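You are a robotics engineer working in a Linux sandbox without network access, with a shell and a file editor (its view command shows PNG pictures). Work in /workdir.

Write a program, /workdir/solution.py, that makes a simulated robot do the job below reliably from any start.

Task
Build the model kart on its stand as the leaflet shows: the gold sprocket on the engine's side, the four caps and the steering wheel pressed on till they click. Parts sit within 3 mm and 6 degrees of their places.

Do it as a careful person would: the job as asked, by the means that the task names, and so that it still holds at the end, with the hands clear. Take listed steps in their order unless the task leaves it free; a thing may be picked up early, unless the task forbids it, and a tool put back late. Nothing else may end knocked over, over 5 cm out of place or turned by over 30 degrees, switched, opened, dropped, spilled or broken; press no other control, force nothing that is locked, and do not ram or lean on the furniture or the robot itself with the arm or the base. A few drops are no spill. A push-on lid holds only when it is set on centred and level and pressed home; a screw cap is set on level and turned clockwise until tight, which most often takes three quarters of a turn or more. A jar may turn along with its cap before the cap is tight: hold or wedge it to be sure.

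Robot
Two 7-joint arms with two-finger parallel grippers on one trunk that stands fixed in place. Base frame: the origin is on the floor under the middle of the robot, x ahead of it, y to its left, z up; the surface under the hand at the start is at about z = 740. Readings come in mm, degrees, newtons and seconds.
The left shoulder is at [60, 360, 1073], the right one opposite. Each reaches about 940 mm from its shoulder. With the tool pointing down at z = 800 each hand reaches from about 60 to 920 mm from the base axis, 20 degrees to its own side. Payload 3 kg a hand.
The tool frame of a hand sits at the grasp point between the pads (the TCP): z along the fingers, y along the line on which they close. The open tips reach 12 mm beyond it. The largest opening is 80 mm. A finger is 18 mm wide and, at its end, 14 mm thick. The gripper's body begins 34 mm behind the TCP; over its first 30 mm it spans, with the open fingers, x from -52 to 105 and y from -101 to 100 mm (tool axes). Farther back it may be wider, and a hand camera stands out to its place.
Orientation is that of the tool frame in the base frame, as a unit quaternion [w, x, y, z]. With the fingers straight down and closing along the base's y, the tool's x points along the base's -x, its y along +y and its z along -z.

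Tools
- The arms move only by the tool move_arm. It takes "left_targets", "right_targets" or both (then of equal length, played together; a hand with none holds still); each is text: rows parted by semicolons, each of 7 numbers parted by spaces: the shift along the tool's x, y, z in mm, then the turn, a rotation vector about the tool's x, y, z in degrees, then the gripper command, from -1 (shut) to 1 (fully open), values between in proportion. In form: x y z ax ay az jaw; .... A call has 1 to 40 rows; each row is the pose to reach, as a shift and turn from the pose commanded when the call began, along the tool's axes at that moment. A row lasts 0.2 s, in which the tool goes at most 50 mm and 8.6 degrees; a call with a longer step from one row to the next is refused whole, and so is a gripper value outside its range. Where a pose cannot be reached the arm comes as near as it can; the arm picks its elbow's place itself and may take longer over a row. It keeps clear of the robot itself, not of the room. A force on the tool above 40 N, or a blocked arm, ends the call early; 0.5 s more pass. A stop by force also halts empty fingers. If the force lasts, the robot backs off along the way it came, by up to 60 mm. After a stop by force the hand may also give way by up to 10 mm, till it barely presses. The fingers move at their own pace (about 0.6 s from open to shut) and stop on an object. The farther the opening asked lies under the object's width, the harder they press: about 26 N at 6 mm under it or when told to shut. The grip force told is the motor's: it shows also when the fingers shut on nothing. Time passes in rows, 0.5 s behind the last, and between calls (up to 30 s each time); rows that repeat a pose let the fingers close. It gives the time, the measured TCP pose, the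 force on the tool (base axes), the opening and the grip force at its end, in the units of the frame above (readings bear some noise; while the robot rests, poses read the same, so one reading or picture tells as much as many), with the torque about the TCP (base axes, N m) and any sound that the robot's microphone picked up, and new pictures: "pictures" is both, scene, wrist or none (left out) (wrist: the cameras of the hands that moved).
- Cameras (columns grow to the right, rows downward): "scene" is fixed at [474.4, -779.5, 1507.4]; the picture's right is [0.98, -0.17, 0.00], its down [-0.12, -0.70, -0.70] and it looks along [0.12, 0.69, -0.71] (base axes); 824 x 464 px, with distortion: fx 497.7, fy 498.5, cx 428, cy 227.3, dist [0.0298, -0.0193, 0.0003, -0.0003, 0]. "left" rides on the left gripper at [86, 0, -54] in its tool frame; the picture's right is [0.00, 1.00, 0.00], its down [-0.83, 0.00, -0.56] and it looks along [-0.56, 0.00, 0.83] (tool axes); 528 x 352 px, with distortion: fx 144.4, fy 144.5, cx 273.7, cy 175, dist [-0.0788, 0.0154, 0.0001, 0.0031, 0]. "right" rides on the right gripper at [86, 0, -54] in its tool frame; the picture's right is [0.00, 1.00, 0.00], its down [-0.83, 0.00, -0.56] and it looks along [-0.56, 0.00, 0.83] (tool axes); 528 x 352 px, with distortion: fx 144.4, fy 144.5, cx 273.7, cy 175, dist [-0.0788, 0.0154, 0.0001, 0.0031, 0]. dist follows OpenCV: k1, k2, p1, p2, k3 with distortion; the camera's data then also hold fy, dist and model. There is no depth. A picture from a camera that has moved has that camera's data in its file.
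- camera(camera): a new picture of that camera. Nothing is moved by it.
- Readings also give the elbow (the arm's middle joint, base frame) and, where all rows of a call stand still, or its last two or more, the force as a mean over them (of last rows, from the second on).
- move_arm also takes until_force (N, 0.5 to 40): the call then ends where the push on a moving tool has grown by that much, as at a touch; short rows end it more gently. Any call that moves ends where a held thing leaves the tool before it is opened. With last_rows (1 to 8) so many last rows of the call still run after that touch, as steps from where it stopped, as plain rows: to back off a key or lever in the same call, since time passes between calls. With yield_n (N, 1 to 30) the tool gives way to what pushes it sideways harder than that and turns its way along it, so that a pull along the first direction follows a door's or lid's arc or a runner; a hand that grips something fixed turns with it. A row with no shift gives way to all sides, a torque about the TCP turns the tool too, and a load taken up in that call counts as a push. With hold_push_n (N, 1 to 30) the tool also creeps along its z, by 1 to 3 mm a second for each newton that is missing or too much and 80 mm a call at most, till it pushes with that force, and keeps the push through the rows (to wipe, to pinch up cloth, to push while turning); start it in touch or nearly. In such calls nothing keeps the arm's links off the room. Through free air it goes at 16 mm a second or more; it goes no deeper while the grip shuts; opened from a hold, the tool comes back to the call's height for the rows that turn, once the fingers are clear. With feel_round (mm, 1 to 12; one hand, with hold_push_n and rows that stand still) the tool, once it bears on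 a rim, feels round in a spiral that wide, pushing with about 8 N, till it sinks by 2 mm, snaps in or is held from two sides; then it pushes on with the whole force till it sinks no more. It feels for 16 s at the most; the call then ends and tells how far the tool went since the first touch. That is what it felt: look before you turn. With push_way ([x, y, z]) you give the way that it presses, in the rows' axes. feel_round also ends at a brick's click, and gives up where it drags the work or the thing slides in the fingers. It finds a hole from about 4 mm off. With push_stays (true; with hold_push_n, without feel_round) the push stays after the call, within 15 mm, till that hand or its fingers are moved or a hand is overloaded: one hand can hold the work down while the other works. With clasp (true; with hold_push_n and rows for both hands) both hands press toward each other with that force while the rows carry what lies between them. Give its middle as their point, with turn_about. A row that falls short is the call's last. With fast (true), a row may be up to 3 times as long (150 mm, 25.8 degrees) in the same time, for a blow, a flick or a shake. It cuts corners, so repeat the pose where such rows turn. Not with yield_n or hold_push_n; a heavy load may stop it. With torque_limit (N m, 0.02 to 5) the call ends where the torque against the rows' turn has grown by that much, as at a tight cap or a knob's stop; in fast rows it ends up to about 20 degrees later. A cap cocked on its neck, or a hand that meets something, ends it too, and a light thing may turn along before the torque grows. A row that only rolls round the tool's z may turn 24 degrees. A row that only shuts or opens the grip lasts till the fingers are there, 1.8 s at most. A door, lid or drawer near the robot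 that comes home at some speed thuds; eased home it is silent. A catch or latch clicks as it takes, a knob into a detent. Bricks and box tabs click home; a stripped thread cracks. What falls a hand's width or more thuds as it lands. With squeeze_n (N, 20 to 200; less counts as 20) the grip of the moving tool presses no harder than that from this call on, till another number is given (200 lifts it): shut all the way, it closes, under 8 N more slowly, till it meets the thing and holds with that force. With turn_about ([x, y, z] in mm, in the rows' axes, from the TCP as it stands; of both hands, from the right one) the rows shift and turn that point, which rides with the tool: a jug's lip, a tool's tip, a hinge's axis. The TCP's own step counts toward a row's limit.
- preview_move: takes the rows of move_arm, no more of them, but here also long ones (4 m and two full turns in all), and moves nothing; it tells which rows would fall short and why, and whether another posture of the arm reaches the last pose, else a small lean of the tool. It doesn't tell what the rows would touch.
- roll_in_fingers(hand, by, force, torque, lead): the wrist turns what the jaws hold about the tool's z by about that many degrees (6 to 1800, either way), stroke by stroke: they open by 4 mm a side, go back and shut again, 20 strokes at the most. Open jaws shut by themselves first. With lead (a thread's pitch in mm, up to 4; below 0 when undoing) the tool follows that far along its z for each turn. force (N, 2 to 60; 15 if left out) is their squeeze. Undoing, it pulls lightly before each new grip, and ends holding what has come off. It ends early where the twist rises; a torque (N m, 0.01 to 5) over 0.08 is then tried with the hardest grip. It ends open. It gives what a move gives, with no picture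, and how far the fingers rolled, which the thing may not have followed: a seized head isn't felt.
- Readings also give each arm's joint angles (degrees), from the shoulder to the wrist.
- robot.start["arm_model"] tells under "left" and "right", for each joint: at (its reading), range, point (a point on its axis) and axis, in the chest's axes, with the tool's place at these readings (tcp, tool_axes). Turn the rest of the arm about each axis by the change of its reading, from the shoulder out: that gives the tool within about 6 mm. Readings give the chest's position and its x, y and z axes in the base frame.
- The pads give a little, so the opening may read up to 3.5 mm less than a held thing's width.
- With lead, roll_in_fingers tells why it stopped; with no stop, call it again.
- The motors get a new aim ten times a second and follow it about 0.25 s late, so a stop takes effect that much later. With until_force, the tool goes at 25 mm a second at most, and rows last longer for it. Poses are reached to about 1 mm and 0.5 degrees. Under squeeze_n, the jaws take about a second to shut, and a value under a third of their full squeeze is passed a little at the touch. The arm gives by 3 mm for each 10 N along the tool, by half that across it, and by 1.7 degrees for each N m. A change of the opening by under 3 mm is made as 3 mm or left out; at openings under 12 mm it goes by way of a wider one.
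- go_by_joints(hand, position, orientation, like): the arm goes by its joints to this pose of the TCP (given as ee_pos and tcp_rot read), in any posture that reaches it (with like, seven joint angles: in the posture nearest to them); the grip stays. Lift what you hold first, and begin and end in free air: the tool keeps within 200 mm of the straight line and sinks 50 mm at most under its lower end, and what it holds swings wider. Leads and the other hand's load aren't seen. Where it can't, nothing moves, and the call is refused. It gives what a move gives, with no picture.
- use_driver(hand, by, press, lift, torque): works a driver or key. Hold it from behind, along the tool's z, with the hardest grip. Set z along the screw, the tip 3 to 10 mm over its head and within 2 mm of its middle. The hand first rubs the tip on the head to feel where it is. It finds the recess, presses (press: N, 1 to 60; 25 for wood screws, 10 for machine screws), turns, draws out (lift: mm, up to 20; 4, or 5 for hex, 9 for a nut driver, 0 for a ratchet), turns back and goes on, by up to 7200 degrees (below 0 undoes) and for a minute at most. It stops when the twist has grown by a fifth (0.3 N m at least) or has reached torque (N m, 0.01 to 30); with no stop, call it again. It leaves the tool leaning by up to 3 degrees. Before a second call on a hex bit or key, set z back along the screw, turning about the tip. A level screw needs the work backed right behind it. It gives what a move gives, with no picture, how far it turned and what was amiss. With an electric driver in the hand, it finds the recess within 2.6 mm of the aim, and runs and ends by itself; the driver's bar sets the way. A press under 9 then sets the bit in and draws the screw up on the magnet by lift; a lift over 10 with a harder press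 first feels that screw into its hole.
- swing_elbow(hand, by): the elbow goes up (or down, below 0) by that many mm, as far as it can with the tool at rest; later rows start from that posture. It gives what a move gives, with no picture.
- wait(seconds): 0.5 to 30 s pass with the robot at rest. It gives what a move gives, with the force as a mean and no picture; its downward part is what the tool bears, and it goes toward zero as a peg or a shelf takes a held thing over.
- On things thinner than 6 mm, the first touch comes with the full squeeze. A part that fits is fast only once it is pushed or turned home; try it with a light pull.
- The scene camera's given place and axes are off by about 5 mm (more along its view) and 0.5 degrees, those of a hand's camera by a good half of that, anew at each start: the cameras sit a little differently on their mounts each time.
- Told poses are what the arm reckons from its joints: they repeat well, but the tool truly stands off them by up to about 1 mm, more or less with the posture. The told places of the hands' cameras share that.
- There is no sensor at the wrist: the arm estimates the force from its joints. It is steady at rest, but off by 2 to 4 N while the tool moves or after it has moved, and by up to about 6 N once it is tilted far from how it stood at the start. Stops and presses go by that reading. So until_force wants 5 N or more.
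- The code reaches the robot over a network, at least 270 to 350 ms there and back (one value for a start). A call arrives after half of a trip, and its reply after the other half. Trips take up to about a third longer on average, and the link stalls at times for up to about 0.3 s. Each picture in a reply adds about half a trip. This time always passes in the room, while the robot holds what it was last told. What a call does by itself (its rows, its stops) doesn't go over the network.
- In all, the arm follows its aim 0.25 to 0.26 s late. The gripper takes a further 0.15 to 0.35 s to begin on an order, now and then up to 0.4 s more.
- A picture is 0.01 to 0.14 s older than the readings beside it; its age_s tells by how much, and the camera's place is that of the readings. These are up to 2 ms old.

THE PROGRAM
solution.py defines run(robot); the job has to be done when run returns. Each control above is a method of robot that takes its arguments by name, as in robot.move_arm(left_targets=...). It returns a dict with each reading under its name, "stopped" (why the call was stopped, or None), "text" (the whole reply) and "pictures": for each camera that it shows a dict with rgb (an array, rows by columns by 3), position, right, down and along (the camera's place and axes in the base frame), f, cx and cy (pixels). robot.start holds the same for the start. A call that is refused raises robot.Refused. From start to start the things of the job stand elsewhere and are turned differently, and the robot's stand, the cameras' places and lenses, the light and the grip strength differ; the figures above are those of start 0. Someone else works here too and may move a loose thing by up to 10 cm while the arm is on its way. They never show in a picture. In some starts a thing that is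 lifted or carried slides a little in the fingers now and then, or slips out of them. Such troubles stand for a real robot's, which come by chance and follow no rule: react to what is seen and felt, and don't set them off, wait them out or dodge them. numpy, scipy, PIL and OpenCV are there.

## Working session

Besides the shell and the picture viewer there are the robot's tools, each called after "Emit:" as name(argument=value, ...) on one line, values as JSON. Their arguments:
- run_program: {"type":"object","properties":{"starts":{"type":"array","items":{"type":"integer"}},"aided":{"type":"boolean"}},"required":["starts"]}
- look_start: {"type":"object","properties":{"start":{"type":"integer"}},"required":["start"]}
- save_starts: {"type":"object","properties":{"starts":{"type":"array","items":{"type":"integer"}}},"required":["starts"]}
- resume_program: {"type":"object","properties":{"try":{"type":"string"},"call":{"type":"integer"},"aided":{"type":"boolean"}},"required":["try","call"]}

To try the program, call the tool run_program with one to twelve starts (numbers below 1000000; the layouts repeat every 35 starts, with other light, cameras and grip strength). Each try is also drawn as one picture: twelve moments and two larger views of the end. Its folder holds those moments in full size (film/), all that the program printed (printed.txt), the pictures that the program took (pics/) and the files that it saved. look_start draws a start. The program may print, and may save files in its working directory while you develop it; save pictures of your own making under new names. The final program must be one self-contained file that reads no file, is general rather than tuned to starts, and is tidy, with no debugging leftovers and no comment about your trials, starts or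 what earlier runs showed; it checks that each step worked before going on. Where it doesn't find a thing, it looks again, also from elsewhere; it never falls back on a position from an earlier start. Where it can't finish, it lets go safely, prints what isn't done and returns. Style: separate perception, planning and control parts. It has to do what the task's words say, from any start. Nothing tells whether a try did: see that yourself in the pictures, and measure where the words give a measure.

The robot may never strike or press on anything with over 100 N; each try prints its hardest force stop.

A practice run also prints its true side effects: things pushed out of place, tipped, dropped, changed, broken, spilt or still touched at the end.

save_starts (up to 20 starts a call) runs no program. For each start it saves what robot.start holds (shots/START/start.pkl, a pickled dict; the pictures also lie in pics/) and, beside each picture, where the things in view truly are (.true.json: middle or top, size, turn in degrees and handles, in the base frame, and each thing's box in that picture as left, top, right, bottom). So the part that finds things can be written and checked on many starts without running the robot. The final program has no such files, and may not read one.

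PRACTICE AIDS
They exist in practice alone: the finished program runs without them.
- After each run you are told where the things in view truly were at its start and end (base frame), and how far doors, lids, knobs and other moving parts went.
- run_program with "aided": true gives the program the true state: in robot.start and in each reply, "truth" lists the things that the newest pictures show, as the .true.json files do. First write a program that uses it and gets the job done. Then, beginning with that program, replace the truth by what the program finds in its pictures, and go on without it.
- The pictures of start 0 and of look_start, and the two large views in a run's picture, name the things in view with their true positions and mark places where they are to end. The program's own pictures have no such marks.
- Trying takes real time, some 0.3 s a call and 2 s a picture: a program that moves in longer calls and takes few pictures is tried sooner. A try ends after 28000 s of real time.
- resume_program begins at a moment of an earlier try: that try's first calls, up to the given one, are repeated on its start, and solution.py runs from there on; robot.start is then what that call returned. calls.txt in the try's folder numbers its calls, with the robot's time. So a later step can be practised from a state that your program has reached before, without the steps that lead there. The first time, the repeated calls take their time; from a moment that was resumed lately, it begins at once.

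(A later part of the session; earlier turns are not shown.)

```bash
cd /workdir; python3 -c "
import cv2, numpy as np
ims=[cv2.imread(f'shots/{i%35}/pics/000_scene.png') for i in range(36)]
for k in range(2,6):
    sub=ims[k*6:k*6+6]
    rows=[np.hstack([cv2.resize(s,(824,464)) for s in sub[j*2:j*2+2]]) for j in range(3)]
    cv2.imwrite(f'v/m{k}.png',np.vstack(rows))
"
python3 -c "
import json,collections
allt=collections.defaultdict(list)
for s in range(35):
    seen={}
    for c in ['scene','left','right']:
        d=json.load(open(f'shots/{s}/pics/000_{c}.true.json'))
        for t in d['things']:
            key=(t['name'],tuple(t.get('centre',t.get('top',[]))))
            seen[key]=t
    for k,t in sorted(seen.items()):
        allt[k[0]].append((s,t))
for n,l in allt.items():
    print(n,l[0][1]['size'])
    print('   ','; '.join('%d:%d,%d,%d y%d t%d'%(s,*t['centre'],t['yaw'],t['tilt']) for s,t in l))
"
```

```text
axle cap [30.0, 12.0, 13.0]
    0:521,19,753 y146 t26; 1:486,385,756 y30 t0; 2:515,166,747 y-132 t0; 3:517,257,756 y-119 t0; 4:583,132,756 y79 t0; 5:468,120,752 y161 t22; 6:476,313,755 y151 t38; 7:483,394,756 y-18 t0; 8:563,-173,747 y-93 t0; 9:362,-117,747 y-57 t0; 10:397,322,756 y54 t0; 11:476,517,747 y-123 t0; 12:413,-91,747 y-75 t0; 13:668,364,752 y66 t20; 14:445,340,756 y-173 t0; 15:707,388,756 y-78 t0; 16:582,417,756 y102 t0; 17:583,365,756 y-43 t0; 18:575,283,756 y-94 t0; 19:676,206,756 y-109 t0; 20:564,47,746 y-63 t90; 21:613,366,747 y-7 t0; 22:471,343,753 y-20 t25; 23:363,263,747 y105 t0; 24:563,268,756 y24 t0; 25:520,297,756 y-110 t0; 26:434,345,756 y121 t0; 27:421,424,747 y-138 t0; 28:468,423,752 y6 t22; 29:526,250,756 y-88 t0; 30:702,510,753 y59 t25; 31:424,380,754 y18 t31; 32:569,322,756 y132 t0; 33:591,353,756 y160 t0; 33:768,466,747 y-165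 t0; 34:597,428,756 y-158 t0
kart engine [44.0, 24.0, 45.0]
    0:732,312,772 y-149 t0; 1:687,397,772 y100 t0; 2:720,323,772 y12 t0; 3:604,316,772 y-12 t0; 4:829,260,772 y162 t0; 5:705,203,772 y73 t0; 6:643,258,772 y92 t0; 7:662,325,772 y-159 t0; 8:771,149,772 y86 t0; 9:551,199,772 y-69 t0; 10:542,324,772 y72 t0; 11:637,339,772 y21 t0; 12:601,243,772 y74 t0; 13:751,237,772 y-131 t0; 14:633,302,772 y-109 t0; 15:746,335,772 y-167 t0; 16:708,324,772 y-28 t0; 17:645,397,772 y-65 t0; 18:692,328,772 y-17 t0; 19:775,142,772 y112 t0; 20:808,136,772 y5 t0; 21:740,208,772 y-143 t0; 22:729,396,772 y-41 t0; 23:606,385,772 y-66 t0; 24:704,301,772 y-118 t0; 25:658,264,772 y-133 t0; 26:606,256,772 y84 t0; 27:501,305,772 y-119 t0; 28:683,373,772 y-90 t0; 29:600,316,772 y-84 t0; 30:744,386,772 y-57 t0; 31:633,323,772 y-90 t0; 32:766,224,772 y176 t0; 33:738,297,772 y116 t0; 34:722,294,772 y-19 t0
kart front wheel [36.0, 41.0, 36.0]
    0:826,-88,768 y-103 t0; 0:829,-199,768 y125 t0; 1:663,-135,769 y-90 t3; 1:750,-135,769 y-90 t3; 2:743,-180,768 y2 t0; 2:801,-143,768 y14 t0; 3:691,-338,768 y-10 t0; 3:716,-140,768 y170 t0; 4:847,-227,768 y-103 t0; 4:850,-285,769 y-90 t3; 5:663,-285,769 y-90 t3; 5:740,-249,768 y-111 t0; 6:705,-272,768 y13 t0; 6:788,-201,768 y144 t0; 7:689,-250,768 y-158 t0; 7:775,-265,768 y-145 t0; 8:850,-335,769 y-90 t3; 8:874,-261,768 y-122 t0; 9:563,-335,769 y-90 t3; 9:650,-335,769 y-90 t3; 10:563,-185,769 y-90 t3; 10:632,-209,768 y90 t0; 11:672,-110,768 y74 t0; 11:738,-116,768 y56 t0; 12:613,-335,769 y-90 t3; 12:717,-336,768 y1 t0; 13:748,-246,768 y127 t0; 13:817,-153,768 y-155 t0; 14:613,-185,769 y-90 t3; 14:714,-130,768 y-74 t0; 15:713,-235,769 y-90 t3; 15:785,-258,768 y109 t0; 16:733,-178,768 y65 t0; 16:800,-185,769 y-90 t3; 17:650,-123,768 y-21 t0; 17:699,-233,768 y-40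 t0; 18:686,-190,768 y98 t0; 18:752,-197,768 y-30 t0; 19:772,-352,768 y-19 t0; 19:795,-285,768 y8 t0; 20:775,-310,768 y54 t0; 20:878,-343,768 y-4 t0; 21:854,-384,768 y-33 t0; 21:865,-207,768 y77 t0; 22:706,-146,768 y-154 t0; 22:768,-131,768 y73 t0; 23:575,-139,768 y-81 t2; 23:678,-151,768 y-75 t0; 24:713,-235,769 y-90 t3; 24:788,-262,768 y-134 t0; 25:750,-235,769 y-90 t3; 25:784,-181,768 y-9 t0; 26:626,-214,768 y97 t0; 26:724,-198,768 y-114 t0; 27:500,-181,768 y-9 t0; 27:569,-230,768 y36 t0; 28:773,-94,768 y72 t0; 28:786,0,768 y122 t0; 29:626,-252,768 y-30 t0; 29:700,-235,769 y-90 t3; 30:718,-228,768 y43 t0; 30:763,-135,769 y-90 t3; 31:613,-185,769 y-90 t3; 31:693,-147,768 y-177 t0; 32:713,-285,769 y-90 t3; 32:814,-210,768 y67 t0; 33:713,-185,769 y-90 t3; 33:816,-118,768 y94 t0; 34:819,-208,768 y80 t0; 34:833,-148,768 y159 t0
kart fuel tank [26.0, 24.0, 32.0]
    0:811,-265,766 y-90 t0; 1:757,-193,766 y-96 t0; 2:792,-285,766 y-137 t0; 3:737,-303,766 y-91 t0; 4:884,-362,766 y95 t0; 5:761,-365,766 y-90 t0; 6:665,-172,766 y-61 t0; 7:615,-341,766 y121 t0; 8:869,-399,766 y171 t0; 9:646,-417,766 y52 t0; 10:653,-148,766 y-66 t0; 11:732,-198,766 y-31 t0; 12:692,-401,766 y-4 t0; 13:802,-325,766 y-25 t0; 14:692,-211,766 y-103 t0; 15:811,-315,766 y-90 t0; 16:801,-299,766 y85 t0; 17:717,-31,766 y-101 t0; 18:742,-272,766 y50 t0; 19:874,-422,766 y41 t0; 20:857,-449,766 y156 t0; 21:782,-281,766 y117 t0; 22:624,-249,766 y-95 t0; 23:539,-188,766 y73 t0; 24:820,-171,766 y-18 t0; 25:758,-119,766 y126 t0; 26:729,-299,766 y57 t0; 27:511,-264,766 y144 t0; 28:750,-173,766 y123 t0; 29:736,-163,766 y115 t0; 30:877,-231,766 y-52 t0; 31:736,-248,766 y7 t0; 32:794,-376,766 y-102 t0; 33:799,-276,766 y13 t0; 34:750,-132,766 y104 t0
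kart radiator [16.0, 26.0, 50.0]
    0:613,359,775 y28 t0; 1:571,386,775 y18 t0; 2:812,368,775 y-91 t0; 3:460,298,775 y-56 t0; 4:787,386,753 y173 t90; 5:825,271,765 y-4 t0; 6:761,451,747 y-63 t94; 7:770,397,775 y175 t0; 8:655,332,747 y-100 t94; 9:392,162,775 y-4 t0; 10:763,419,747 y-12 t94; 11:442,392,775 y42 t0; 12:564,152,775 y22 t0; 13:607,212,775 y-69 t0; 14:654,447,775 y-21 t0; 15:542,294,775 y-135 t0; 16:795,461,765 y-87 t0; 17:415,437,765 y102 t0; 18:625,277,775 y-119 t0; 19:779,260,775 y-28 t0; 20:607,245,775 y-170 t0; 21:658,335,775 y65 t0; 22:517,409,775 y104 t0; 23:425,544,753 y-166 t90; 24:564,399,775 y117 t0; 25:567,240,775 y-96 t0; 26:699,440,747 y117 t94; 27:469,412,765 y106 t0; 28:555,401,775 y-59 t0; 29:431,393,775 y-166 t0; 30:675,345,775 y-144 t0; 31:557,409,775 y137 t0; 32:580,224,775 y-35 t0; 33:514,219,765 y75 t0; 34:742,238,775 y137 t0
kart rear axle [40.0, 188.0, 40.0]
    0:743,235,770 y-90 t0; 1:693,285,770 y-90 t0; 2:743,235,770 y-90 t0; 3:643,185,770 y-90 t0; 4:793,135,770 y-90 t0; 5:693,135,770 y-90 t0; 6:693,185,770 y-90 t0; 7:693,185,770 y-90 t0; 8:793,85,770 y-90 t0; 9:593,85,770 y-90 t0; 10:666,215,770 y0 t0; 11:823,206,760 y170 t155; 12:643,85,770 y-90 t0; 13:743,135,770 y-90 t0; 14:643,235,770 y-90 t0; 15:743,185,770 y-90 t0; 16:743,235,770 y-90 t0; 17:643,285,770 y-90 t0; 18:693,185,770 y-90 t0; 19:793,85,770 y-90 t0; 20:793,85,770 y-90 t0; 21:793,135,770 y-90 t0; 22:693,285,770 y-90 t0; 23:593,285,770 y-90 t0; 24:743,185,770 y-90 t0; 25:693,185,770 y-90 t0; 26:738,22,770 y163 t0; 27:694,124,760 y-3 t115; 28:693,285,770 y-90 t0; 29:643,185,770 y-90 t0; 30:793,285,770 y-90 t0; 31:643,235,770 y-90 t0; 32:743,135,770 y-90 t0; 33:918,123,760 y1 t164; 34:879,324,766 y-75 t4
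kart rear bumper [18.0, 184.0, 28.0]
    0:745,415,764 y-90 t0; 1:671,522,760 y58 t12; 2:569,458,763 y7 t10; 3:645,365,764 y-90 t0; 4:795,315,764 y-90 t0; 5:641,332,764 y69 t0; 6:619,415,760 y59 t14; 7:595,352,764 y-2 t0; 8:768,297,764 y73 t0; 9:553,257,764 y-91 t0; 10:588,444,764 y86 t0; 11:674,495,764 y-19 t0; 12:478,317,761 y-130 t12; 13:715,305,764 y-99 t0; 14:774,417,762 y106 t10; 15:643,399,764 y-2 t0; 16:745,415,764 y-90 t0; 17:645,465,764 y-90 t0; 18:802,393,764 y104 t0; 19:643,264,764 y90 t0; 20:922,268,762 y-75 t10; 21:856,332,764 y167 t0; 22:773,532,749 y-84 t90; 23:692,446,764 y94 t0; 24:745,365,764 y-90 t0; 25:763,340,764 y-35 t0; 26:716,338,764 y93 t0; 27:495,365,764 y-90 t0; 28:684,488,764 y-106 t0; 29:688,386,764 y-95 t0; 30:802,516,761 y-45 t12; 31:696,469,761 y143 t11; 32:722,338,764 y55 t0; 33:745,415,764 y-90 t0; 34:831,467,754 y74 t0
kart seat [64.0, 45.0, 58.0]
    0:848,308,779 y-4 t0; 1:761,377,779 y-90 t0; 2:893,304,770 y-168 t3; 3:727,119,779 y168 t0; 4:932,210,773 y-104 t18; 5:761,227,779 y-90 t0; 6:794,274,779 y96 t0; 7:837,288,769 y25 t2; 8:861,177,779 y-90 t0; 9:691,20,779 y157 t0; 10:753,334,769 y28 t0; 11:638,268,779 y-179 t0; 12:711,177,779 y-90 t0; 13:811,227,779 y-90 t0; 14:749,166,779 y160 t0; 15:889,83,767 y147 t68; 16:883,325,770 y23 t5; 17:736,377,779 y112 t0; 18:856,266,769 y113 t0; 19:876,-30,779 y-130 t0; 20:936,173,773 y43 t26; 21:896,62,779 y145 t0; 22:807,133,779 y19 t0; 23:661,377,779 y-90 t0; 24:856,-55,779 y112 t0; 25:792,36,779 y-112 t0; 26:775,256,776 y-21 t15; 27:561,277,779 y-90 t0; 28:761,377,779 y-90 t0; 29:807,57,764 y-175 t76; 30:902,195,779 y-136 t0; 31:711,327,779 y-90 t0; 32:900,216,769 y175 t0; 33:813,306,779 y-168 t0; 34:913,89,764 y-164 t76
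kart silencer [18.0, 72.0, 33.0]
    0:659,326,766 y0 t0; 1:530,531,748 y-123 t85; 2:690,479,748 y-104 t85; 3:527,415,756 y-86 t0; 4:733,255,766 y-12 t0; 5:580,208,766 y-32 t0; 6:447,387,748 y153 t85; 7:666,417,756 y126 t0; 8:690,203,766 y141 t0; 9:509,176,766 y0 t0; 10:390,423,766 y107 t0; 11:575,375,766 y-15 t0; 12:413,171,756 y-21 t0; 13:633,410,748 y-137 t85; 14:433,436,766 y-143 t0; 15:551,351,766 y88 t0; 16:659,326,766 y0 t0; 17:467,492,766 y96 t0; 18:585,390,766 y-83 t0; 19:667,159,766 y101 t0; 20:626,316,756 y66 t0; 21:723,275,766 y-95 t0; 22:628,432,766 y115 t0; 23:431,441,766 y-150 t0; 24:659,276,766 y0 t0; 25:579,425,748 y85 t85; 26:553,303,766 y-87 t0; 27:287,337,766 y-84 t0; 28:482,340,766 y-2 t0; 29:535,365,766 y-97 t0; 30:600,371,766 y-111 t0; 31:412,238,756 y15 t0; 32:502,236,748 y-41 t85; 33:709,476,748 y67 t85; 34:639,356,766 y147 t0
kingpin cap [15.0, 15.0, 12.0]
    0:724,-175,756 y73 t0; 1:758,-13,756 y-43 t0; 2:652,-307,756 y-147 t0; 3:611,-220,756 y150 t0; 4:807,-277,756 y102 t0; 5:635,-332,756 y62 t0; 6:584,-345,756 y36 t0; 7:733,-139,756 y-121 t0; 8:808,-268,756 y-49 t0; 9:643,-253,756 y-74 t0; 10:531,-277,756 y129 t0; 11:529,-128,756 y-90 t0; 12:525,-384,756 y110 t0; 13:764,-174,756 y-9 t0; 14:654,-112,756 y-12 t0; 15:817,-183,756 y-120 t0; 16:785,-112,756 y-95 t0; 17:529,-128,756 y-90 t0; 18:784,-121,756 y-27 t0; 19:724,-384,756 y130 t0; 20:829,-235,756 y-40 t0; 21:760,-231,756 y-136 t0; 22:748,-235,756 y77 t0; 23:686,-233,756 y-128 t0; 24:629,-228,756 y-90 t0; 25:707,-210,756 y177 t0; 26:520,-299,756 y34 t0; 27:572,-160,756 y-22 t0; 28:637,-249,756 y-162 t0; 29:706,-276,756 y148 t0; 30:837,-150,756 y-174 t0; 31:634,-138,756 y43 t0; 32:762,-183,756 y-161 t0; 34:601,-306,756 y-128 t0
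nose cone [33.0, 132.0, 23.0]
    0:657,-405,759 y27 t11; 1:754,-283,761 y-104 t0; 2:683,-403,758 y57 t11; 3:521,-433,761 y165 t0; 4:785,-520,752 y62 t2; 5:711,-525,752 y-117 t32; 6:713,-459,758 y-26 t12; 7:629,-464,757 y14 t10; 8:722,-555,759 y29 t11; 9:540,-564,752 y-96 t32; 10:632,-413,757 y-33 t11; 11:635,-323,761 y12 t0; 12:626,-527,761 y80 t0; 13:580,-481,761 y176 t0; 14:465,-338,761 y-95 t0; 15:772,-432,761 y-151 t0; 16:571,-366,761 y-103 t0; 17:732,-307,761 y-79 t0; 18:593,-409,761 y-106 t0; 19:855,-557,758 y46 t11; 20:871,-531,761 y-90 t0; 21:661,-459,761 y-101 t0; 22:659,-378,752 y-143 t2; 23:550,-367,752 y-107 t33; 24:788,-421,761 y160 t0; 25:645,-471,751 y110 t0; 26:581,-452,759 y-27 t14; 27:431,-475,756 y8 t8; 28:685,-361,751 y-88 t0; 29:538,-464,757 y-139 t11; 30:789,-388,751 y92 t0; 31:616,-390,761 y-150 t0; 32:625,-437,761 y106 t0; 33:665,-418,752 y-70 t36; 34:671,-371,761 y15 t0
number panel [35.0, 28.0, 54.0]
    0:632,-301,777 y-146 t0; 1:614,-192,777 y147 t0; 2:820,-58,777 y75 t0; 3:661,-200,777 y139 t0; 4:715,-332,777 y86 t0; 5:599,-395,777 y-2 t0; 6:609,-281,777 y166 t0; 7:608,-283,777 y-23 t0; 8:733,-418,777 y-29 t0; 9:495,-452,777 y178 t0; 10:483,-296,777 y44 t0; 11:531,-193,777 y-126 t0; 12:547,-450,777 y52 t0; 13:668,-355,777 y-104 t0; 14:555,-263,777 y-90 t0; 15:678,-302,777 y8 t0; 16:641,-281,777 y-6 t0; 17:555,-214,777 y-90 t0; 18:605,-314,777 y-90 t0; 19:677,-445,777 y-77 t0; 20:715,-454,777 y179 t0; 21:845,-315,777 y13 t0; 22:621,-185,777 y0 t0; 23:493,-242,777 y177 t0; 24:662,-292,777 y-16 t0; 25:669,-185,777 y-93 t0; 26:543,-345,777 y21 t0; 27:400,-301,777 y-3 t0; 28:613,-189,777 y-165 t0; 29:674,-185,777 y-153 t0; 30:850,-82,777 y45 t0; 31:577,-279,777 y11 t0; 32:644,-335,777 y-6 t0; 33:681,-300,777 y-56 t0; 34:655,-264,777 y-90 t0
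side pod [102.0, 27.0, 23.0]
    0:555,-58,761 y-90 t0; 0:556,118,761 y-90 t0; 1:465,245,753 y-82 t5; 1:506,-8,761 y-90 t0; 2:516,330,753 y-95 t5; 2:555,-58,761 y-90 t0; 3:455,-108,761 y-90 t0; 3:456,68,761 y-90 t0; 4:548,-6,753 y90 t90; 4:606,-158,761 y-90 t0; 5:506,18,761 y-90 t0; 5:775,-157,761 y106 t0; 6:505,-108,761 y-90 t0; 6:506,68,761 y-90 t0; 7:464,215,753 y-82 t5; 7:506,-108,761 y-90 t0; 8:567,131,753 y-98 t4; 8:606,-208,761 y-90 t0; 9:405,-208,761 y-90 t0; 9:405,-32,761 y-90 t0; 10:406,-58,761 y-90 t0; 10:406,118,761 y-90 t0; 11:455,-8,761 y-90 t0; 11:456,168,761 y-90 t0; 12:456,-208,761 y-90 t0; 12:456,-32,761 y-90 t0; 13:512,82,751 y91 t0; 13:555,-158,761 y-90 t0; 14:456,-58,761 y-90 t0; 14:456,118,761 y-90 t0; 15:555,-108,761 y-90 t0; 15:556,68,761 y-90 t0; 16:555,-58,761 y-90 t0; 16:556,118,761 y-90 t0; 17:413,112,751 y-95 t0; 17:455,-8,761 y-90 t0; 18:456,45,752 y86 t45; 18:505,-108,761 y-90 t0; 19:606,-208,761 y-90 t0; 19:606,-32,761 y-90 t0; 20:605,-208,761 y-90 t0; 20:605,-32,761 y-90 t0; 21:556,-13,752 y78 t45; 21:605,-158,761 y-90 t0; 22:505,-8,761 y-90 t0; 22:506,168,761 y-90 t0; 23:405,-8,761 y-90 t0; 23:406,168,761 y-90 t0; 24:555,-108,761 y-90 t0; 24:556,68,761 y-90 t0; 25:506,-108,761 y-90 t0; 25:506,68,761 y-90 t0; 26:455,-108,761 y-90 t0; 26:456,68,761 y-90 t0; 27:305,-108,761 y-90 t0; 27:306,68,761 y-90 t0; 28:506,-8,761 y-90 t0; 28:506,168,761 y-90 t0; 29:412,-11,751 y92 t0; 29:559,-334,761 y-150 t0; 30:606,-8,761 y-90 t0; 30:606,168,761 y-90 t0; 31:456,-58,761 y-90 t0; 31:456,118,761 y-90 t0; 32:556,-158,761 y-90 t0; 32:556,18,761 y-90 t0; 33:555,-58,761 y-90 t0; 33:556,118,761 y-90 t0; 34:555,-58,761 y-90 t0; 34:556,118,761 y-90 t0
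steering column [28.0, 18.0, 53.0]
    0:760,-245,776 y88 t0; 1:653,-247,776 y-114 t0; 2:700,-248,776 y-26 t0; 3:628,-327,776 y100 t0; 4:781,-336,776 y-70 t0; 5:700,-418,776 y36 t0; 6:706,-350,776 y126 t0; 7:691,-348,776 y-161 t0; 8:817,-410,776 y60 t0; 9:593,-449,776 y95 t0; 10:585,-265,776 y-90 t0; 11:663,-216,776 y139 t0; 12:642,-388,776 y163 t0; 13:758,-367,776 y-123 t0; 14:614,-247,776 y-36 t0; 15:763,-322,776 y145 t0; 16:740,-335,776 y-23 t0; 17:621,-198,776 y47 t0; 18:698,-333,776 y82 t0; 19:815,-437,776 y132 t0; 20:761,-417,776 y-98 t0; 21:745,-371,776 y22 t0; 22:667,-266,776 y150 t0; 23:597,-285,776 y52 t0; 24:711,-347,776 y-23 t0; 25:663,-287,776 y-39 t0; 26:654,-327,776 y-122 t0; 27:456,-284,776 y-155 t0; 28:704,-191,776 y-42 t0; 29:635,-315,776 y-90 t0; 30:808,-189,776 y-92 t0; 31:595,-229,776 y-178 t0; 32:733,-335,776 y139 t0; 33:714,-241,776 y68 t0; 34:696,-234,776 y-117 t0
```

View /workdir/v/m2.png

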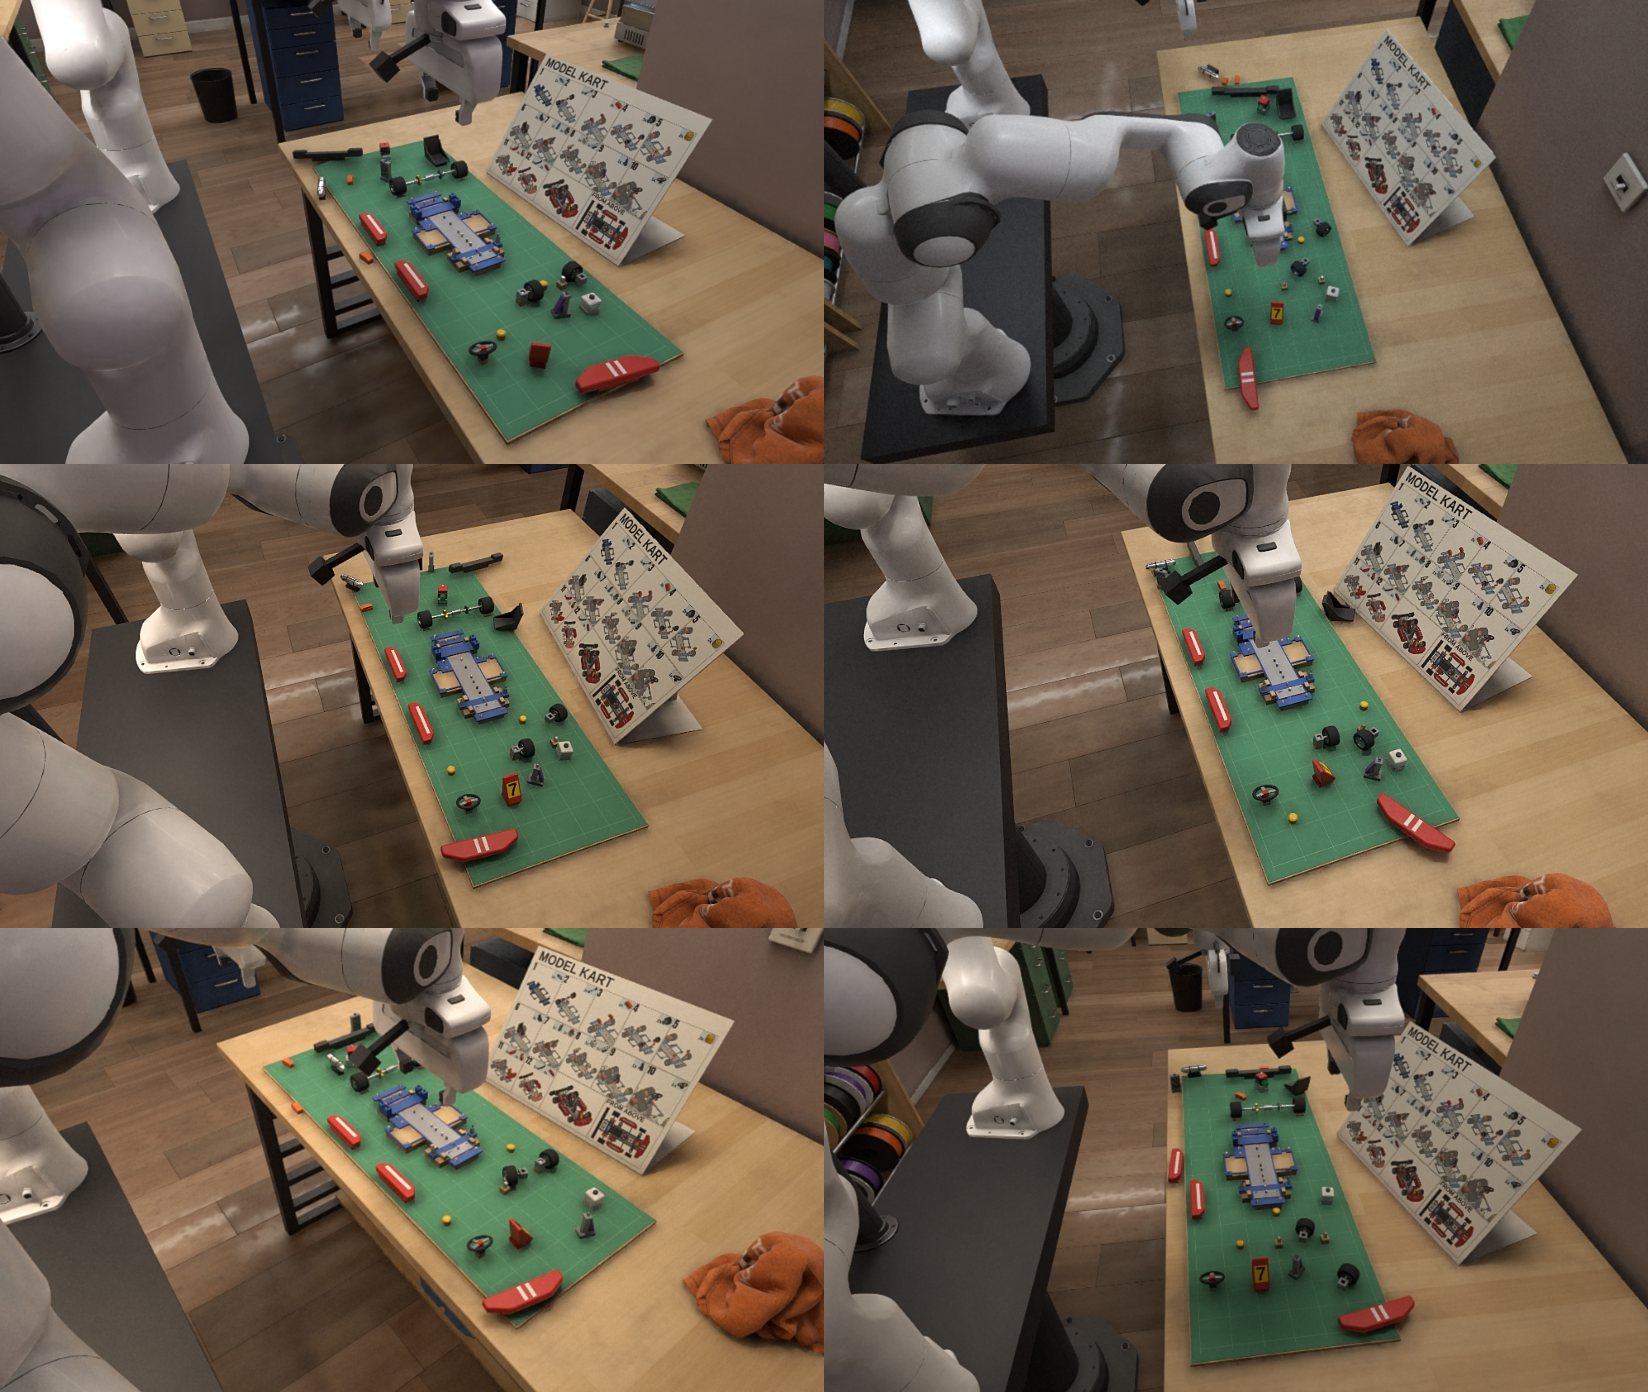

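```bash
cd /workdir; cat > devlib.py <<'EOF'
import numpy as np, cv2, pickle, json
from scipy.spatial.transform import Rotation as Rot
def quat2R(q): return Rot.from_quat([q[1],q[2],q[3],q[0]]).as_matrix()
def R2quat(R):
    q=Rot.from_matrix(R).as_quat(); return [q[3],q[0],q[1],q[2]]
def rv(v): return Rot.from_rotvec(np.radians(v)).as_matrix()
def Rz(a): return rv([0,0,a])
def Ry(a): return rv([0,a,0])
def Rx(a): return rv([a,0,0])
DOWN=np.diag([-1.,1,-1])
CAM_P=np.array([86.,0,-54]); 
def _camR():
    a=np.array([-0.5625,0,0.8268]); a/=np.linalg.norm(a); r=np.array([0,1.,0]); d=np.cross(a,r); return np.c_[r,d,a]
CAM_R=_camR()
def campose(c): return np.array(c['position'],float), np.c_[c['right'],c['down'],c['along']]
def K(c): return np.array([[c['f'],0,c['cx']],[0,c['fy'],c['cy']],[0,0,1.]])
def ray(c,uv):
    n=cv2.undistortPointsIter(np.array(uv,float).reshape(-1,1,2),K(c),np.array(c['dist'],float),None,None,(3,100,1e-9)).reshape(-1,2)
    p,R=campose(c); return (np.c_[n,np.ones(len(n))]@R.T)
def onplane(c,uv,z):
    d=ray(c,uv); p,R=campose(c); return p+d*((z-p[2])/d[:,2])[:,None]
def proj(c,P):
    p,R=campose(c); X=(np.atleast_2d(P)-p)@R
    x=X[:,0]/X[:,2]; y=X[:,1]/X[:,2]; k1,k2,p1,p2,k3=c['dist']; r2=x*x+y*y; g=1+k1*r2+k2*r2*r2+k3*r2**3
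    return np.c_[c['f']*(x*g+2*p1*x*y+p2*(r2+2*x*x))+c['cx'], c['fy']*(y*g+p1*(r2+2*y*y)+2*p2*x*y)+c['cy']]
class Dev:
    def __init__(s,robot):
        s.r=robot; s.last=robot.start; s.jaw={'left':1.,'right':1.}; s.shots=[]
    def pose(s,h): return np.array(s.last[h+'_ee_pos'],float), quat2R(s.last[h+'_tcp_rot'])
    def rows(s,h,p,R,jaw,speed=45.,turn=8.):
        p0,R0=s.pose(h); d=R0.T@(np.array(p,float)-p0); w=np.degrees(Rot.from_matrix(R0.T@R).as_rotvec())
        n=max(1,int(np.ceil(max(np.linalg.norm(d)/speed,np.linalg.norm(w)/turn))))
        return [list(d*k/n)+list(w*k/n)+[jaw] for k in range(1,n+1)]
    def txt(s,rows): return '; '.join(' '.join('%.3f'%v for v in r) for r in rows)
    def move(s,h,p,R=None,jaw=None,speed=45.,turn=8.,hold=0,**kw):
        if R is None: R=s.pose(h)[1]
        if jaw is not None: s.jaw[h]=jaw
        while True:
            rows=s.rows(h,p,R,s.jaw[h],speed,turn); rows+= [rows[-1]]*hold
            s.last=s.r.move_arm(**{h+'_targets':s.txt(rows[:40])},**kw)
            if len(rows)<=40 or s.last['stopped']: break
        p1,R1=s.pose(h); e=np.linalg.norm(p1-p); a=np.degrees(Rot.from_matrix(R1.T@R).magnitude())
        if s.last['stopped'] or e>2 or a>1.5: print('move',h,np.round(p,1),'err %.1f %.1f'%(e,a),s.last['stopped'],s.last[h+'_joint angles'])
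        return s.last
    def grip(s,h,jaw,**kw):
        s.jaw[h]=jaw; s.last=s.r.move_arm(**{h+'_targets':'0 0 0 0 0 0 %.3f'%jaw},**kw); return s.last
    def shot(s,h,tag=''):
        o=s.r.camera(camera=h); c=dict(o['pictures'][h]); c['tag']=tag; c['cam']=h
        if h!='scene': c['tcp']=s.pose(h); c['width']=s.last[h+'_grip_width']
        c['truth']=o.get('truth'); s.shots.append(c); return c
    def tool_for_cam(s,campos,target,upv):
        a=np.array(target,float)-campos; a/=np.linalg.norm(a); r=np.cross(a,upv); r/=np.linalg.norm(r); d=np.cross(a,r)
        R=np.c_[r,d,a]@CAM_R.T; return np.array(campos)-R@CAM_P,R
    def save(s,name='shots.pkl'): pickle.dump(s.shots,open(name,'wb'))
EOF
python3 -c "
from devlib import *
d=pickle.load(open('shots/0/start.pkl','rb')); c=d['scene']
b=onplane(c,[[589,243],[520,130]],740); print(b)
print(onplane(c,[[415,384],[604,354],[370,108],[492,98]],750))
print(onplane(c,[[455,200],[470,235],[450,160]],770))
# top corners: assume above line shifted in x
for uv,y in (((699,127),b[0,1]),((597,30),b[1,1])):
    r=ray(c,[uv])[0]; p=c['position']; print(p+r*(y-p[1])/r[1])
"

```

```text
Traceback (most recent call last):
  File "<string>", line 3, in <module>
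    d=pickle.load(open('shots/0/start.pkl','rb')); c=d['scene']
                                                     ~^^^^^^^^^
KeyError: 'scene'
```

```bash
cd /workdir; python3 -c "
from devlib import *
d=pickle.load(open('shots/0/start.pkl','rb')); c=d['pictures']['scene']
b=onplane(c,[[589,243],[520,130]],740); print(b)
print(onplane(c,[[415,384],[604,354],[370,108],[492,98]],750))
print(onplane(c,[[455,200],[470,235],[450,160]],770))
# top corners: assume above line shifted in x
for uv,y in (((699,127),b[0,1]),((597,30),b[1,1])):
    r=ray(c,[uv])[0]; p=c['position']; print(p+r*(y-p[1])/r[1])
"

```

```text
[[ 927.63493046 -141.57851515  740.        ]
 [ 908.22405194  276.35527139  740.        ]]
[[ 520.29644797 -395.20028965  750.        ]
 [ 845.25471807 -396.17612532  750.        ]
 [ 523.82208982  436.08909141  750.        ]
 [ 871.11119107  427.98606848  750.        ]]
[[ 671.88538714    4.82029585  770.        ]
 [ 679.88784247 -103.87303576  770.        ]
 [ 689.74461518  145.06750011  770.        ]]
[1061.28844732 -141.57851515 1010.33552811]
[1057.79744883  276.35527139  997.38224177]
```

```bash
cd /workdir; cat > solution.py <<'EOF'
import sys, os, time
print(os.getcwd(), __file__ if '__file__' in globals() else None)
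sys.path.insert(0,'/workdir')
from devlib import *
def run(robot):
    print([a for a in dir(robot) if not a.startswith('_')])
    D=Dev(robot)
    up=np.array([140.,0,265]); up/=np.linalg.norm(up); n=np.array([-up[2],0,up[0]])
    R=Ry(-np.degrees(np.arccos(n[2])))@DOWN
    D.move('right',[600,-350,1050],DOWN)
    h='left'
    D.move(h,[750,240,1020],R)
    for i,v in enumerate((220,145,70)):
        ys=[235,150,65,-20,-105]
        for y in (ys if i%2==0 else ys[::-1]):
            cam=np.array([918,y,740.])+up*v+n*90
            D.move(h,cam-R@CAM_P,R)
            D.shot(h,'leaf')
    print(D.last['text'])
    D.shot('scene')
    D.save()
EOF
```

```text
(no output)
```

Emit:
run_program(starts=[0], aided=true)

```text
start 0: the program ran to its end; ended at 37 s after 33 calls; force stops 0; side effects: none; picture: runs/004_start0/film.png
truly, at the start (base frame, mm): kart rear axle middle [743.0, 235.0, 770.0], turned -90.0 degrees; kart front wheel middle [829.0, -199.0, 768.0], turned 125.0 degrees; side pod middle [556.0, 118.0, 761.0], turned -90.0 degrees; kart front wheel middle [826.0, -88.0, 768.0], turned -103.0 degrees; side pod middle [555.0, -58.0, 761.0], turned -90.0 degrees; kart seat middle [848.0, 308.0, 779.0], turned -4.0 degrees; kart engine middle [732.0, 312.0, 772.0], turned -149.0 degrees; kart radiator middle [613.0, 359.0, 775.0], turned 28.0 degrees; kart silencer middle [659.0, 326.0, 766.0], turned 0.0 degrees; steering column middle [760.0, -245.0, 776.0], turned 88.0 degrees; kart fuel tank middle [811.0, -265.0, 766.0], turned -90.0 degrees; number panel middle [632.0, -301.0, 777.0], turned -146.0 degrees; nose cone middle [657.0, -405.0, 759.0], turned 27.0 degrees; kart rear bumper middle [745.0, 415.0, 764.0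], turned -90.0 degrees; axle cap middle [521.0, 19.0, 753.0], turned 146.0 degrees; kingpin cap middle [724.0, -175.0, 756.0], turned 73.0 degrees
truly, at the end (base frame, mm): kart rear axle middle [743.0, 235.0, 770.0], turned -90.0 degrees; kart front wheel middle [829.0, -199.0, 768.0], turned 125.0 degrees; side pod middle [556.0, 118.0, 761.0], turned -90.0 degrees; kart front wheel middle [826.0, -88.0, 768.0], turned -103.0 degrees; side pod middle [555.0, -58.0, 761.0], turned -90.0 degrees; kart engine middle [732.0, 312.0, 772.0], turned -149.0 degrees; kart radiator middle [613.0, 359.0, 775.0], turned 28.0 degrees; kart silencer middle [659.0, 326.0, 766.0], turned 0.0 degrees; steering column middle [760.0, -245.0, 776.0], turned 88.0 degrees; kart fuel tank middle [811.0, -265.0, 766.0], turned -90.0 degrees; number panel middle [632.0, -301.0, 777.0], turned -146.0 degrees; nose cone middle [657.0, -405.0, 759.0], turned 27.0 degrees; kart rear bumper middle [745.0, 415.0, 764.0], turned -90.0 degrees; axle cap middle [521.0, 19.0, 753.0], turned 146.0 degrees; kingpin cap middle [724.0, -175.0, 756.0], turned 73.0 degrees; kingpin cap middle [772.0, -178.0, 756.0], turned -123.0 degrees
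/workdir/runs/004_start0 solution.py
['Refused', 'start']
move left [1029.1  235.  1027.4] err 35.2 0.1 None [6.5, 77.6, 1.7, 25.7, -25.7, 15.9, 26.5]
move left [1029.1  150.  1027.4] err 90.9 0.1 None [6.6, 77.6, 1.6, 25.6, -25.8, 16.0, 26.7]
move left [1029.1   65.  1027.4] err 169.5 0.1 None [6.8, 77.6, 1.5, 25.5, -26.1, 16.2, 27.1]
move left [1029.1  -20.  1027.4] err 250.6 0.7 None [10.0, 76.7, -8.7, 27.7, -14.3, 14.7, 24.7]
move left [1029.1 -105.  1027.4] err 330.4 0.6 None [11.0, 78.1, -11.6, 25.5, -10.2, 15.7, 23.6]
move left [ 994.1 -105.   961.1] err 324.1 0.6 None [11.8, 78.5, -12.5, 25.1, -10.7, 16.0, 25.1]
move left [994.1 -20.  961.1] err 232.4 0.4 None [13.7, 77.8, -16.3, 27.1, -6.1, 15.1, 24.9]
move left [994.1  65.  961.1] err 142.5 0.4 None [14.5, 79.7, -18.6, 24.3, -4.1, 16.3, 25.4]
move left [994.1 150.  961.1] err 67.8 0.4 None [15.0, 79.5, -19.2, 25.6, -4.2, 15.4, 26.1]
move left [994.1 235.  961.1] err 33.9 0.2 None [13.9, 80.5, -18.8, 27.8, -2.0, 11.9, 23.2]
move left [959.   65.  894.8] err 61.9 0.3 None [22.9, 89.9, -36.5, 25.7, 1.5, 9.8, 41.1]
move left [959.  -20.  894.8] err 142.5 0.3 None [23.5, 89.6, -36.9, 26.5, 1.3, 9.6, 41.8]
move left [ 959.  -105.   894.8] err 222.7 0.3 None [23.5, 90.0, -37.2, 25.4, 1.0, 10.3, 42.5]
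time: 35.4
left_ee_pos: [955.6, 117.7, 895.9]
left_tcp_rot: [0.516, -0.002, 0.857, -0.002]
left_wrist_force: [-0.5, -0.6, 0.4]
left_wrist_torque: [0.13, -0.17, 0.1]
left_grip_width: 80.0
left_grasp_force: 0.0
left_joint angles: [23.5, 90.0, -37.2, 25.4, 1.0, 10.3, 42.5]
left_elbow: [370.0, 279.7, 1007.0]
left hand out of reach, approached as far as the arm can: row 1 (row 1: the arm is stretched; short by 33.0 mm and 0.0 degrees)
right_ee_pos: [599.7, -349.8, 1049.8]
right_tcp_rot: [-0.001, 0.0, 1.0, 0.0]
right_wrist_force: [-0.2, -0.6, 1.8]
right_wrist_torque: [0.06, 0.04, 0.08]
right_grip_width: 80.0
right_grasp_force: 0.1
right_joint angles: [3.7, -0.1, -2.6, 121.9, 0.0, 58.3, 1.1]
right_elbow: [141.9, -359.0, 1388.8]
left joints allow a turn about the tool's z of: [260.0, -80.0]
chest position: [0.2, 0.2, 1073.1]
chest axes: [[1.0, -0.0001, 0.0], [0.0001, 1.0, -0.0002], [0.0, 0.0002, 1.0]]
```

```bash
cd /workdir; ls runs/004_start0 runs/004_start0/pics; cat runs/004_start0/calls.txt | head; python3 -c "
from devlib import *
S=pickle.load(open('runs/004_start0/shots.pkl','rb'))
ims=[cv2.resize(S[i]['rgb'][:,:,::-1],None,fx=1.6,fy=1.6,interpolation=cv2.INTER_CUBIC) for i in (0,9,10,12)]
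cv2.imwrite('v/a.png',np.vstack([np.hstack(ims[:2]),np.hstack(ims[2:])]))
print(S[0]['truth'])
"
```

```text
runs/004_start0:
calls.txt
film
film.png
pics
printed.txt
shots.pkl
solution.py

runs/004_start0/pics:
000_left.json
000_left.png
000_right.json
000_right.png
000_scene.json
000_scene.png
005_left.json
005_left.png
008_left.json
008_left.png
010_left.json
010_left.png
012_left.json
012_left.png
015_left.json
015_left.png
017_left.json
017_left.png
019_left.json
019_left.png
021_left.json
021_left.png
024_left.json
024_left.png
026_left.json
026_left.png
029_left.json
029_left.png
031_left.json
031_left.png
033_left.json
033_left.png
036_left.json
036_left.png
038_left.json
038_left.png
039_scene.json
039_scene.png
1 1.7 s move_arm
2 5.6 s move_arm
3 9.1 s move_arm
4 9.4 s camera
5 11.3 s move_arm
6 11.6 s camera
7 12.9 s move_arm
8 13.3 s camera
9 14.8 s move_arm
10 15.2 s camera
[{'name': 'kart rear axle', 'centre': [743.0, 235.0, 770.0], 'size': [40.0, 188.0, 40.0], 'yaw': -90.0, 'tilt': 0, 'foot_top_z': [750.0, 790.0]}, {'name': 'kart front wheel', 'centre': [829.0, -199.0, 768.0], 'size': [36.0, 41.0, 36.0], 'yaw': 125.0, 'tilt': 0, 'foot_top_z': [750.0, 786.0]}, {'name': 'side pod', 'centre': [556.0, 118.0, 761.0], 'size': [102.0, 27.0, 23.0], 'yaw': -90.0, 'tilt': 0, 'foot_top_z': [750.0, 773.0]}, {'name': 'kart front wheel', 'centre': [826.0, -88.0, 768.0], 'size': [36.0, 41.0, 36.0], 'yaw': -103.0, 'tilt': 0, 'foot_top_z': [750.0, 786.0]}, {'name': 'side pod', 'centre': [555.0, -58.0, 761.0], 'size': [102.0, 27.0, 23.0], 'yaw': -90.0, 'tilt': 0, 'foot_top_z': [750.0, 773.0]}, {'name': 'kart seat', 'centre': [848.0, 308.0, 779.0], 'size': [64.0, 45.0, 58.0], 'yaw': -4.0, 'tilt': 0, 'foot_top_z': [750.0, 808.0]}, {'name': 'kart engine', 'centre': [732.0, 312.0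, 772.0], 'size': [44.0, 24.0, 45.0], 'yaw': -149.0, 'tilt': 0, 'foot_top_z': [750.0, 795.0]}, {'name': 'kart radiator', 'centre': [613.0, 359.0, 775.0], 'size': [16.0, 26.0, 50.0], 'yaw': 28.0, 'tilt': 0, 'foot_top_z': [750.0, 800.0]}, {'name': 'kart silencer', 'centre': [659.0, 326.0, 766.0], 'size': [18.0, 72.0, 33.0], 'yaw': 0.0, 'tilt': 0, 'foot_top_z': [750.0, 783.0]}, {'name': 'steering column', 'centre': [760.0, -245.0, 776.0], 'size': [28.0, 18.0, 53.0], 'yaw': 88.0, 'tilt': 0, 'foot_top_z': [750.0, 803.0]}, {'name': 'kart fuel tank', 'centre': [811.0, -265.0, 766.0], 'size': [26.0, 24.0, 32.0], 'yaw': -90.0, 'tilt': 0, 'foot_top_z': [750.0, 782.0]}, {'name': 'number panel', 'centre': [632.0, -301.0, 777.0], 'size': [35.0, 28.0, 54.0], 'yaw': -146.0, 'tilt': 0, 'foot_top_z': [750.0, 804.0]}, {'name': 'nose cone', 'centre': [657.0, -405.0, 759.0], 'size': [33.0, 132.0, 23.0], 'yaw': 27.0, 'tilt': 11, 'foot_top_z': [734.0, 783.0]}, {'name': 'kart rear bumper', 'centre': [745.0, 415.0, 764.0], 'size': [18.0, 184.0, 28.0], 'yaw': -90.0, 'tilt': 0, 'foot_top_z': [750.0, 778.0]}, {'name': 'axle cap', 'centre': [521.0, 19.0, 753.0], 'size': [30.0, 12.0, 13.0], 'yaw': 146.0, 'tilt': 26, 'foot_top_z': [740.0, 766.0]}, {'name': 'kingpin cap', 'centre': [724.0, -175.0, 756.0], 'size': [15.0, 15.0, 12.0], 'yaw': 73.0, 'tilt': 0, 'foot_top_z': [750.0, 762.0]}]
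```

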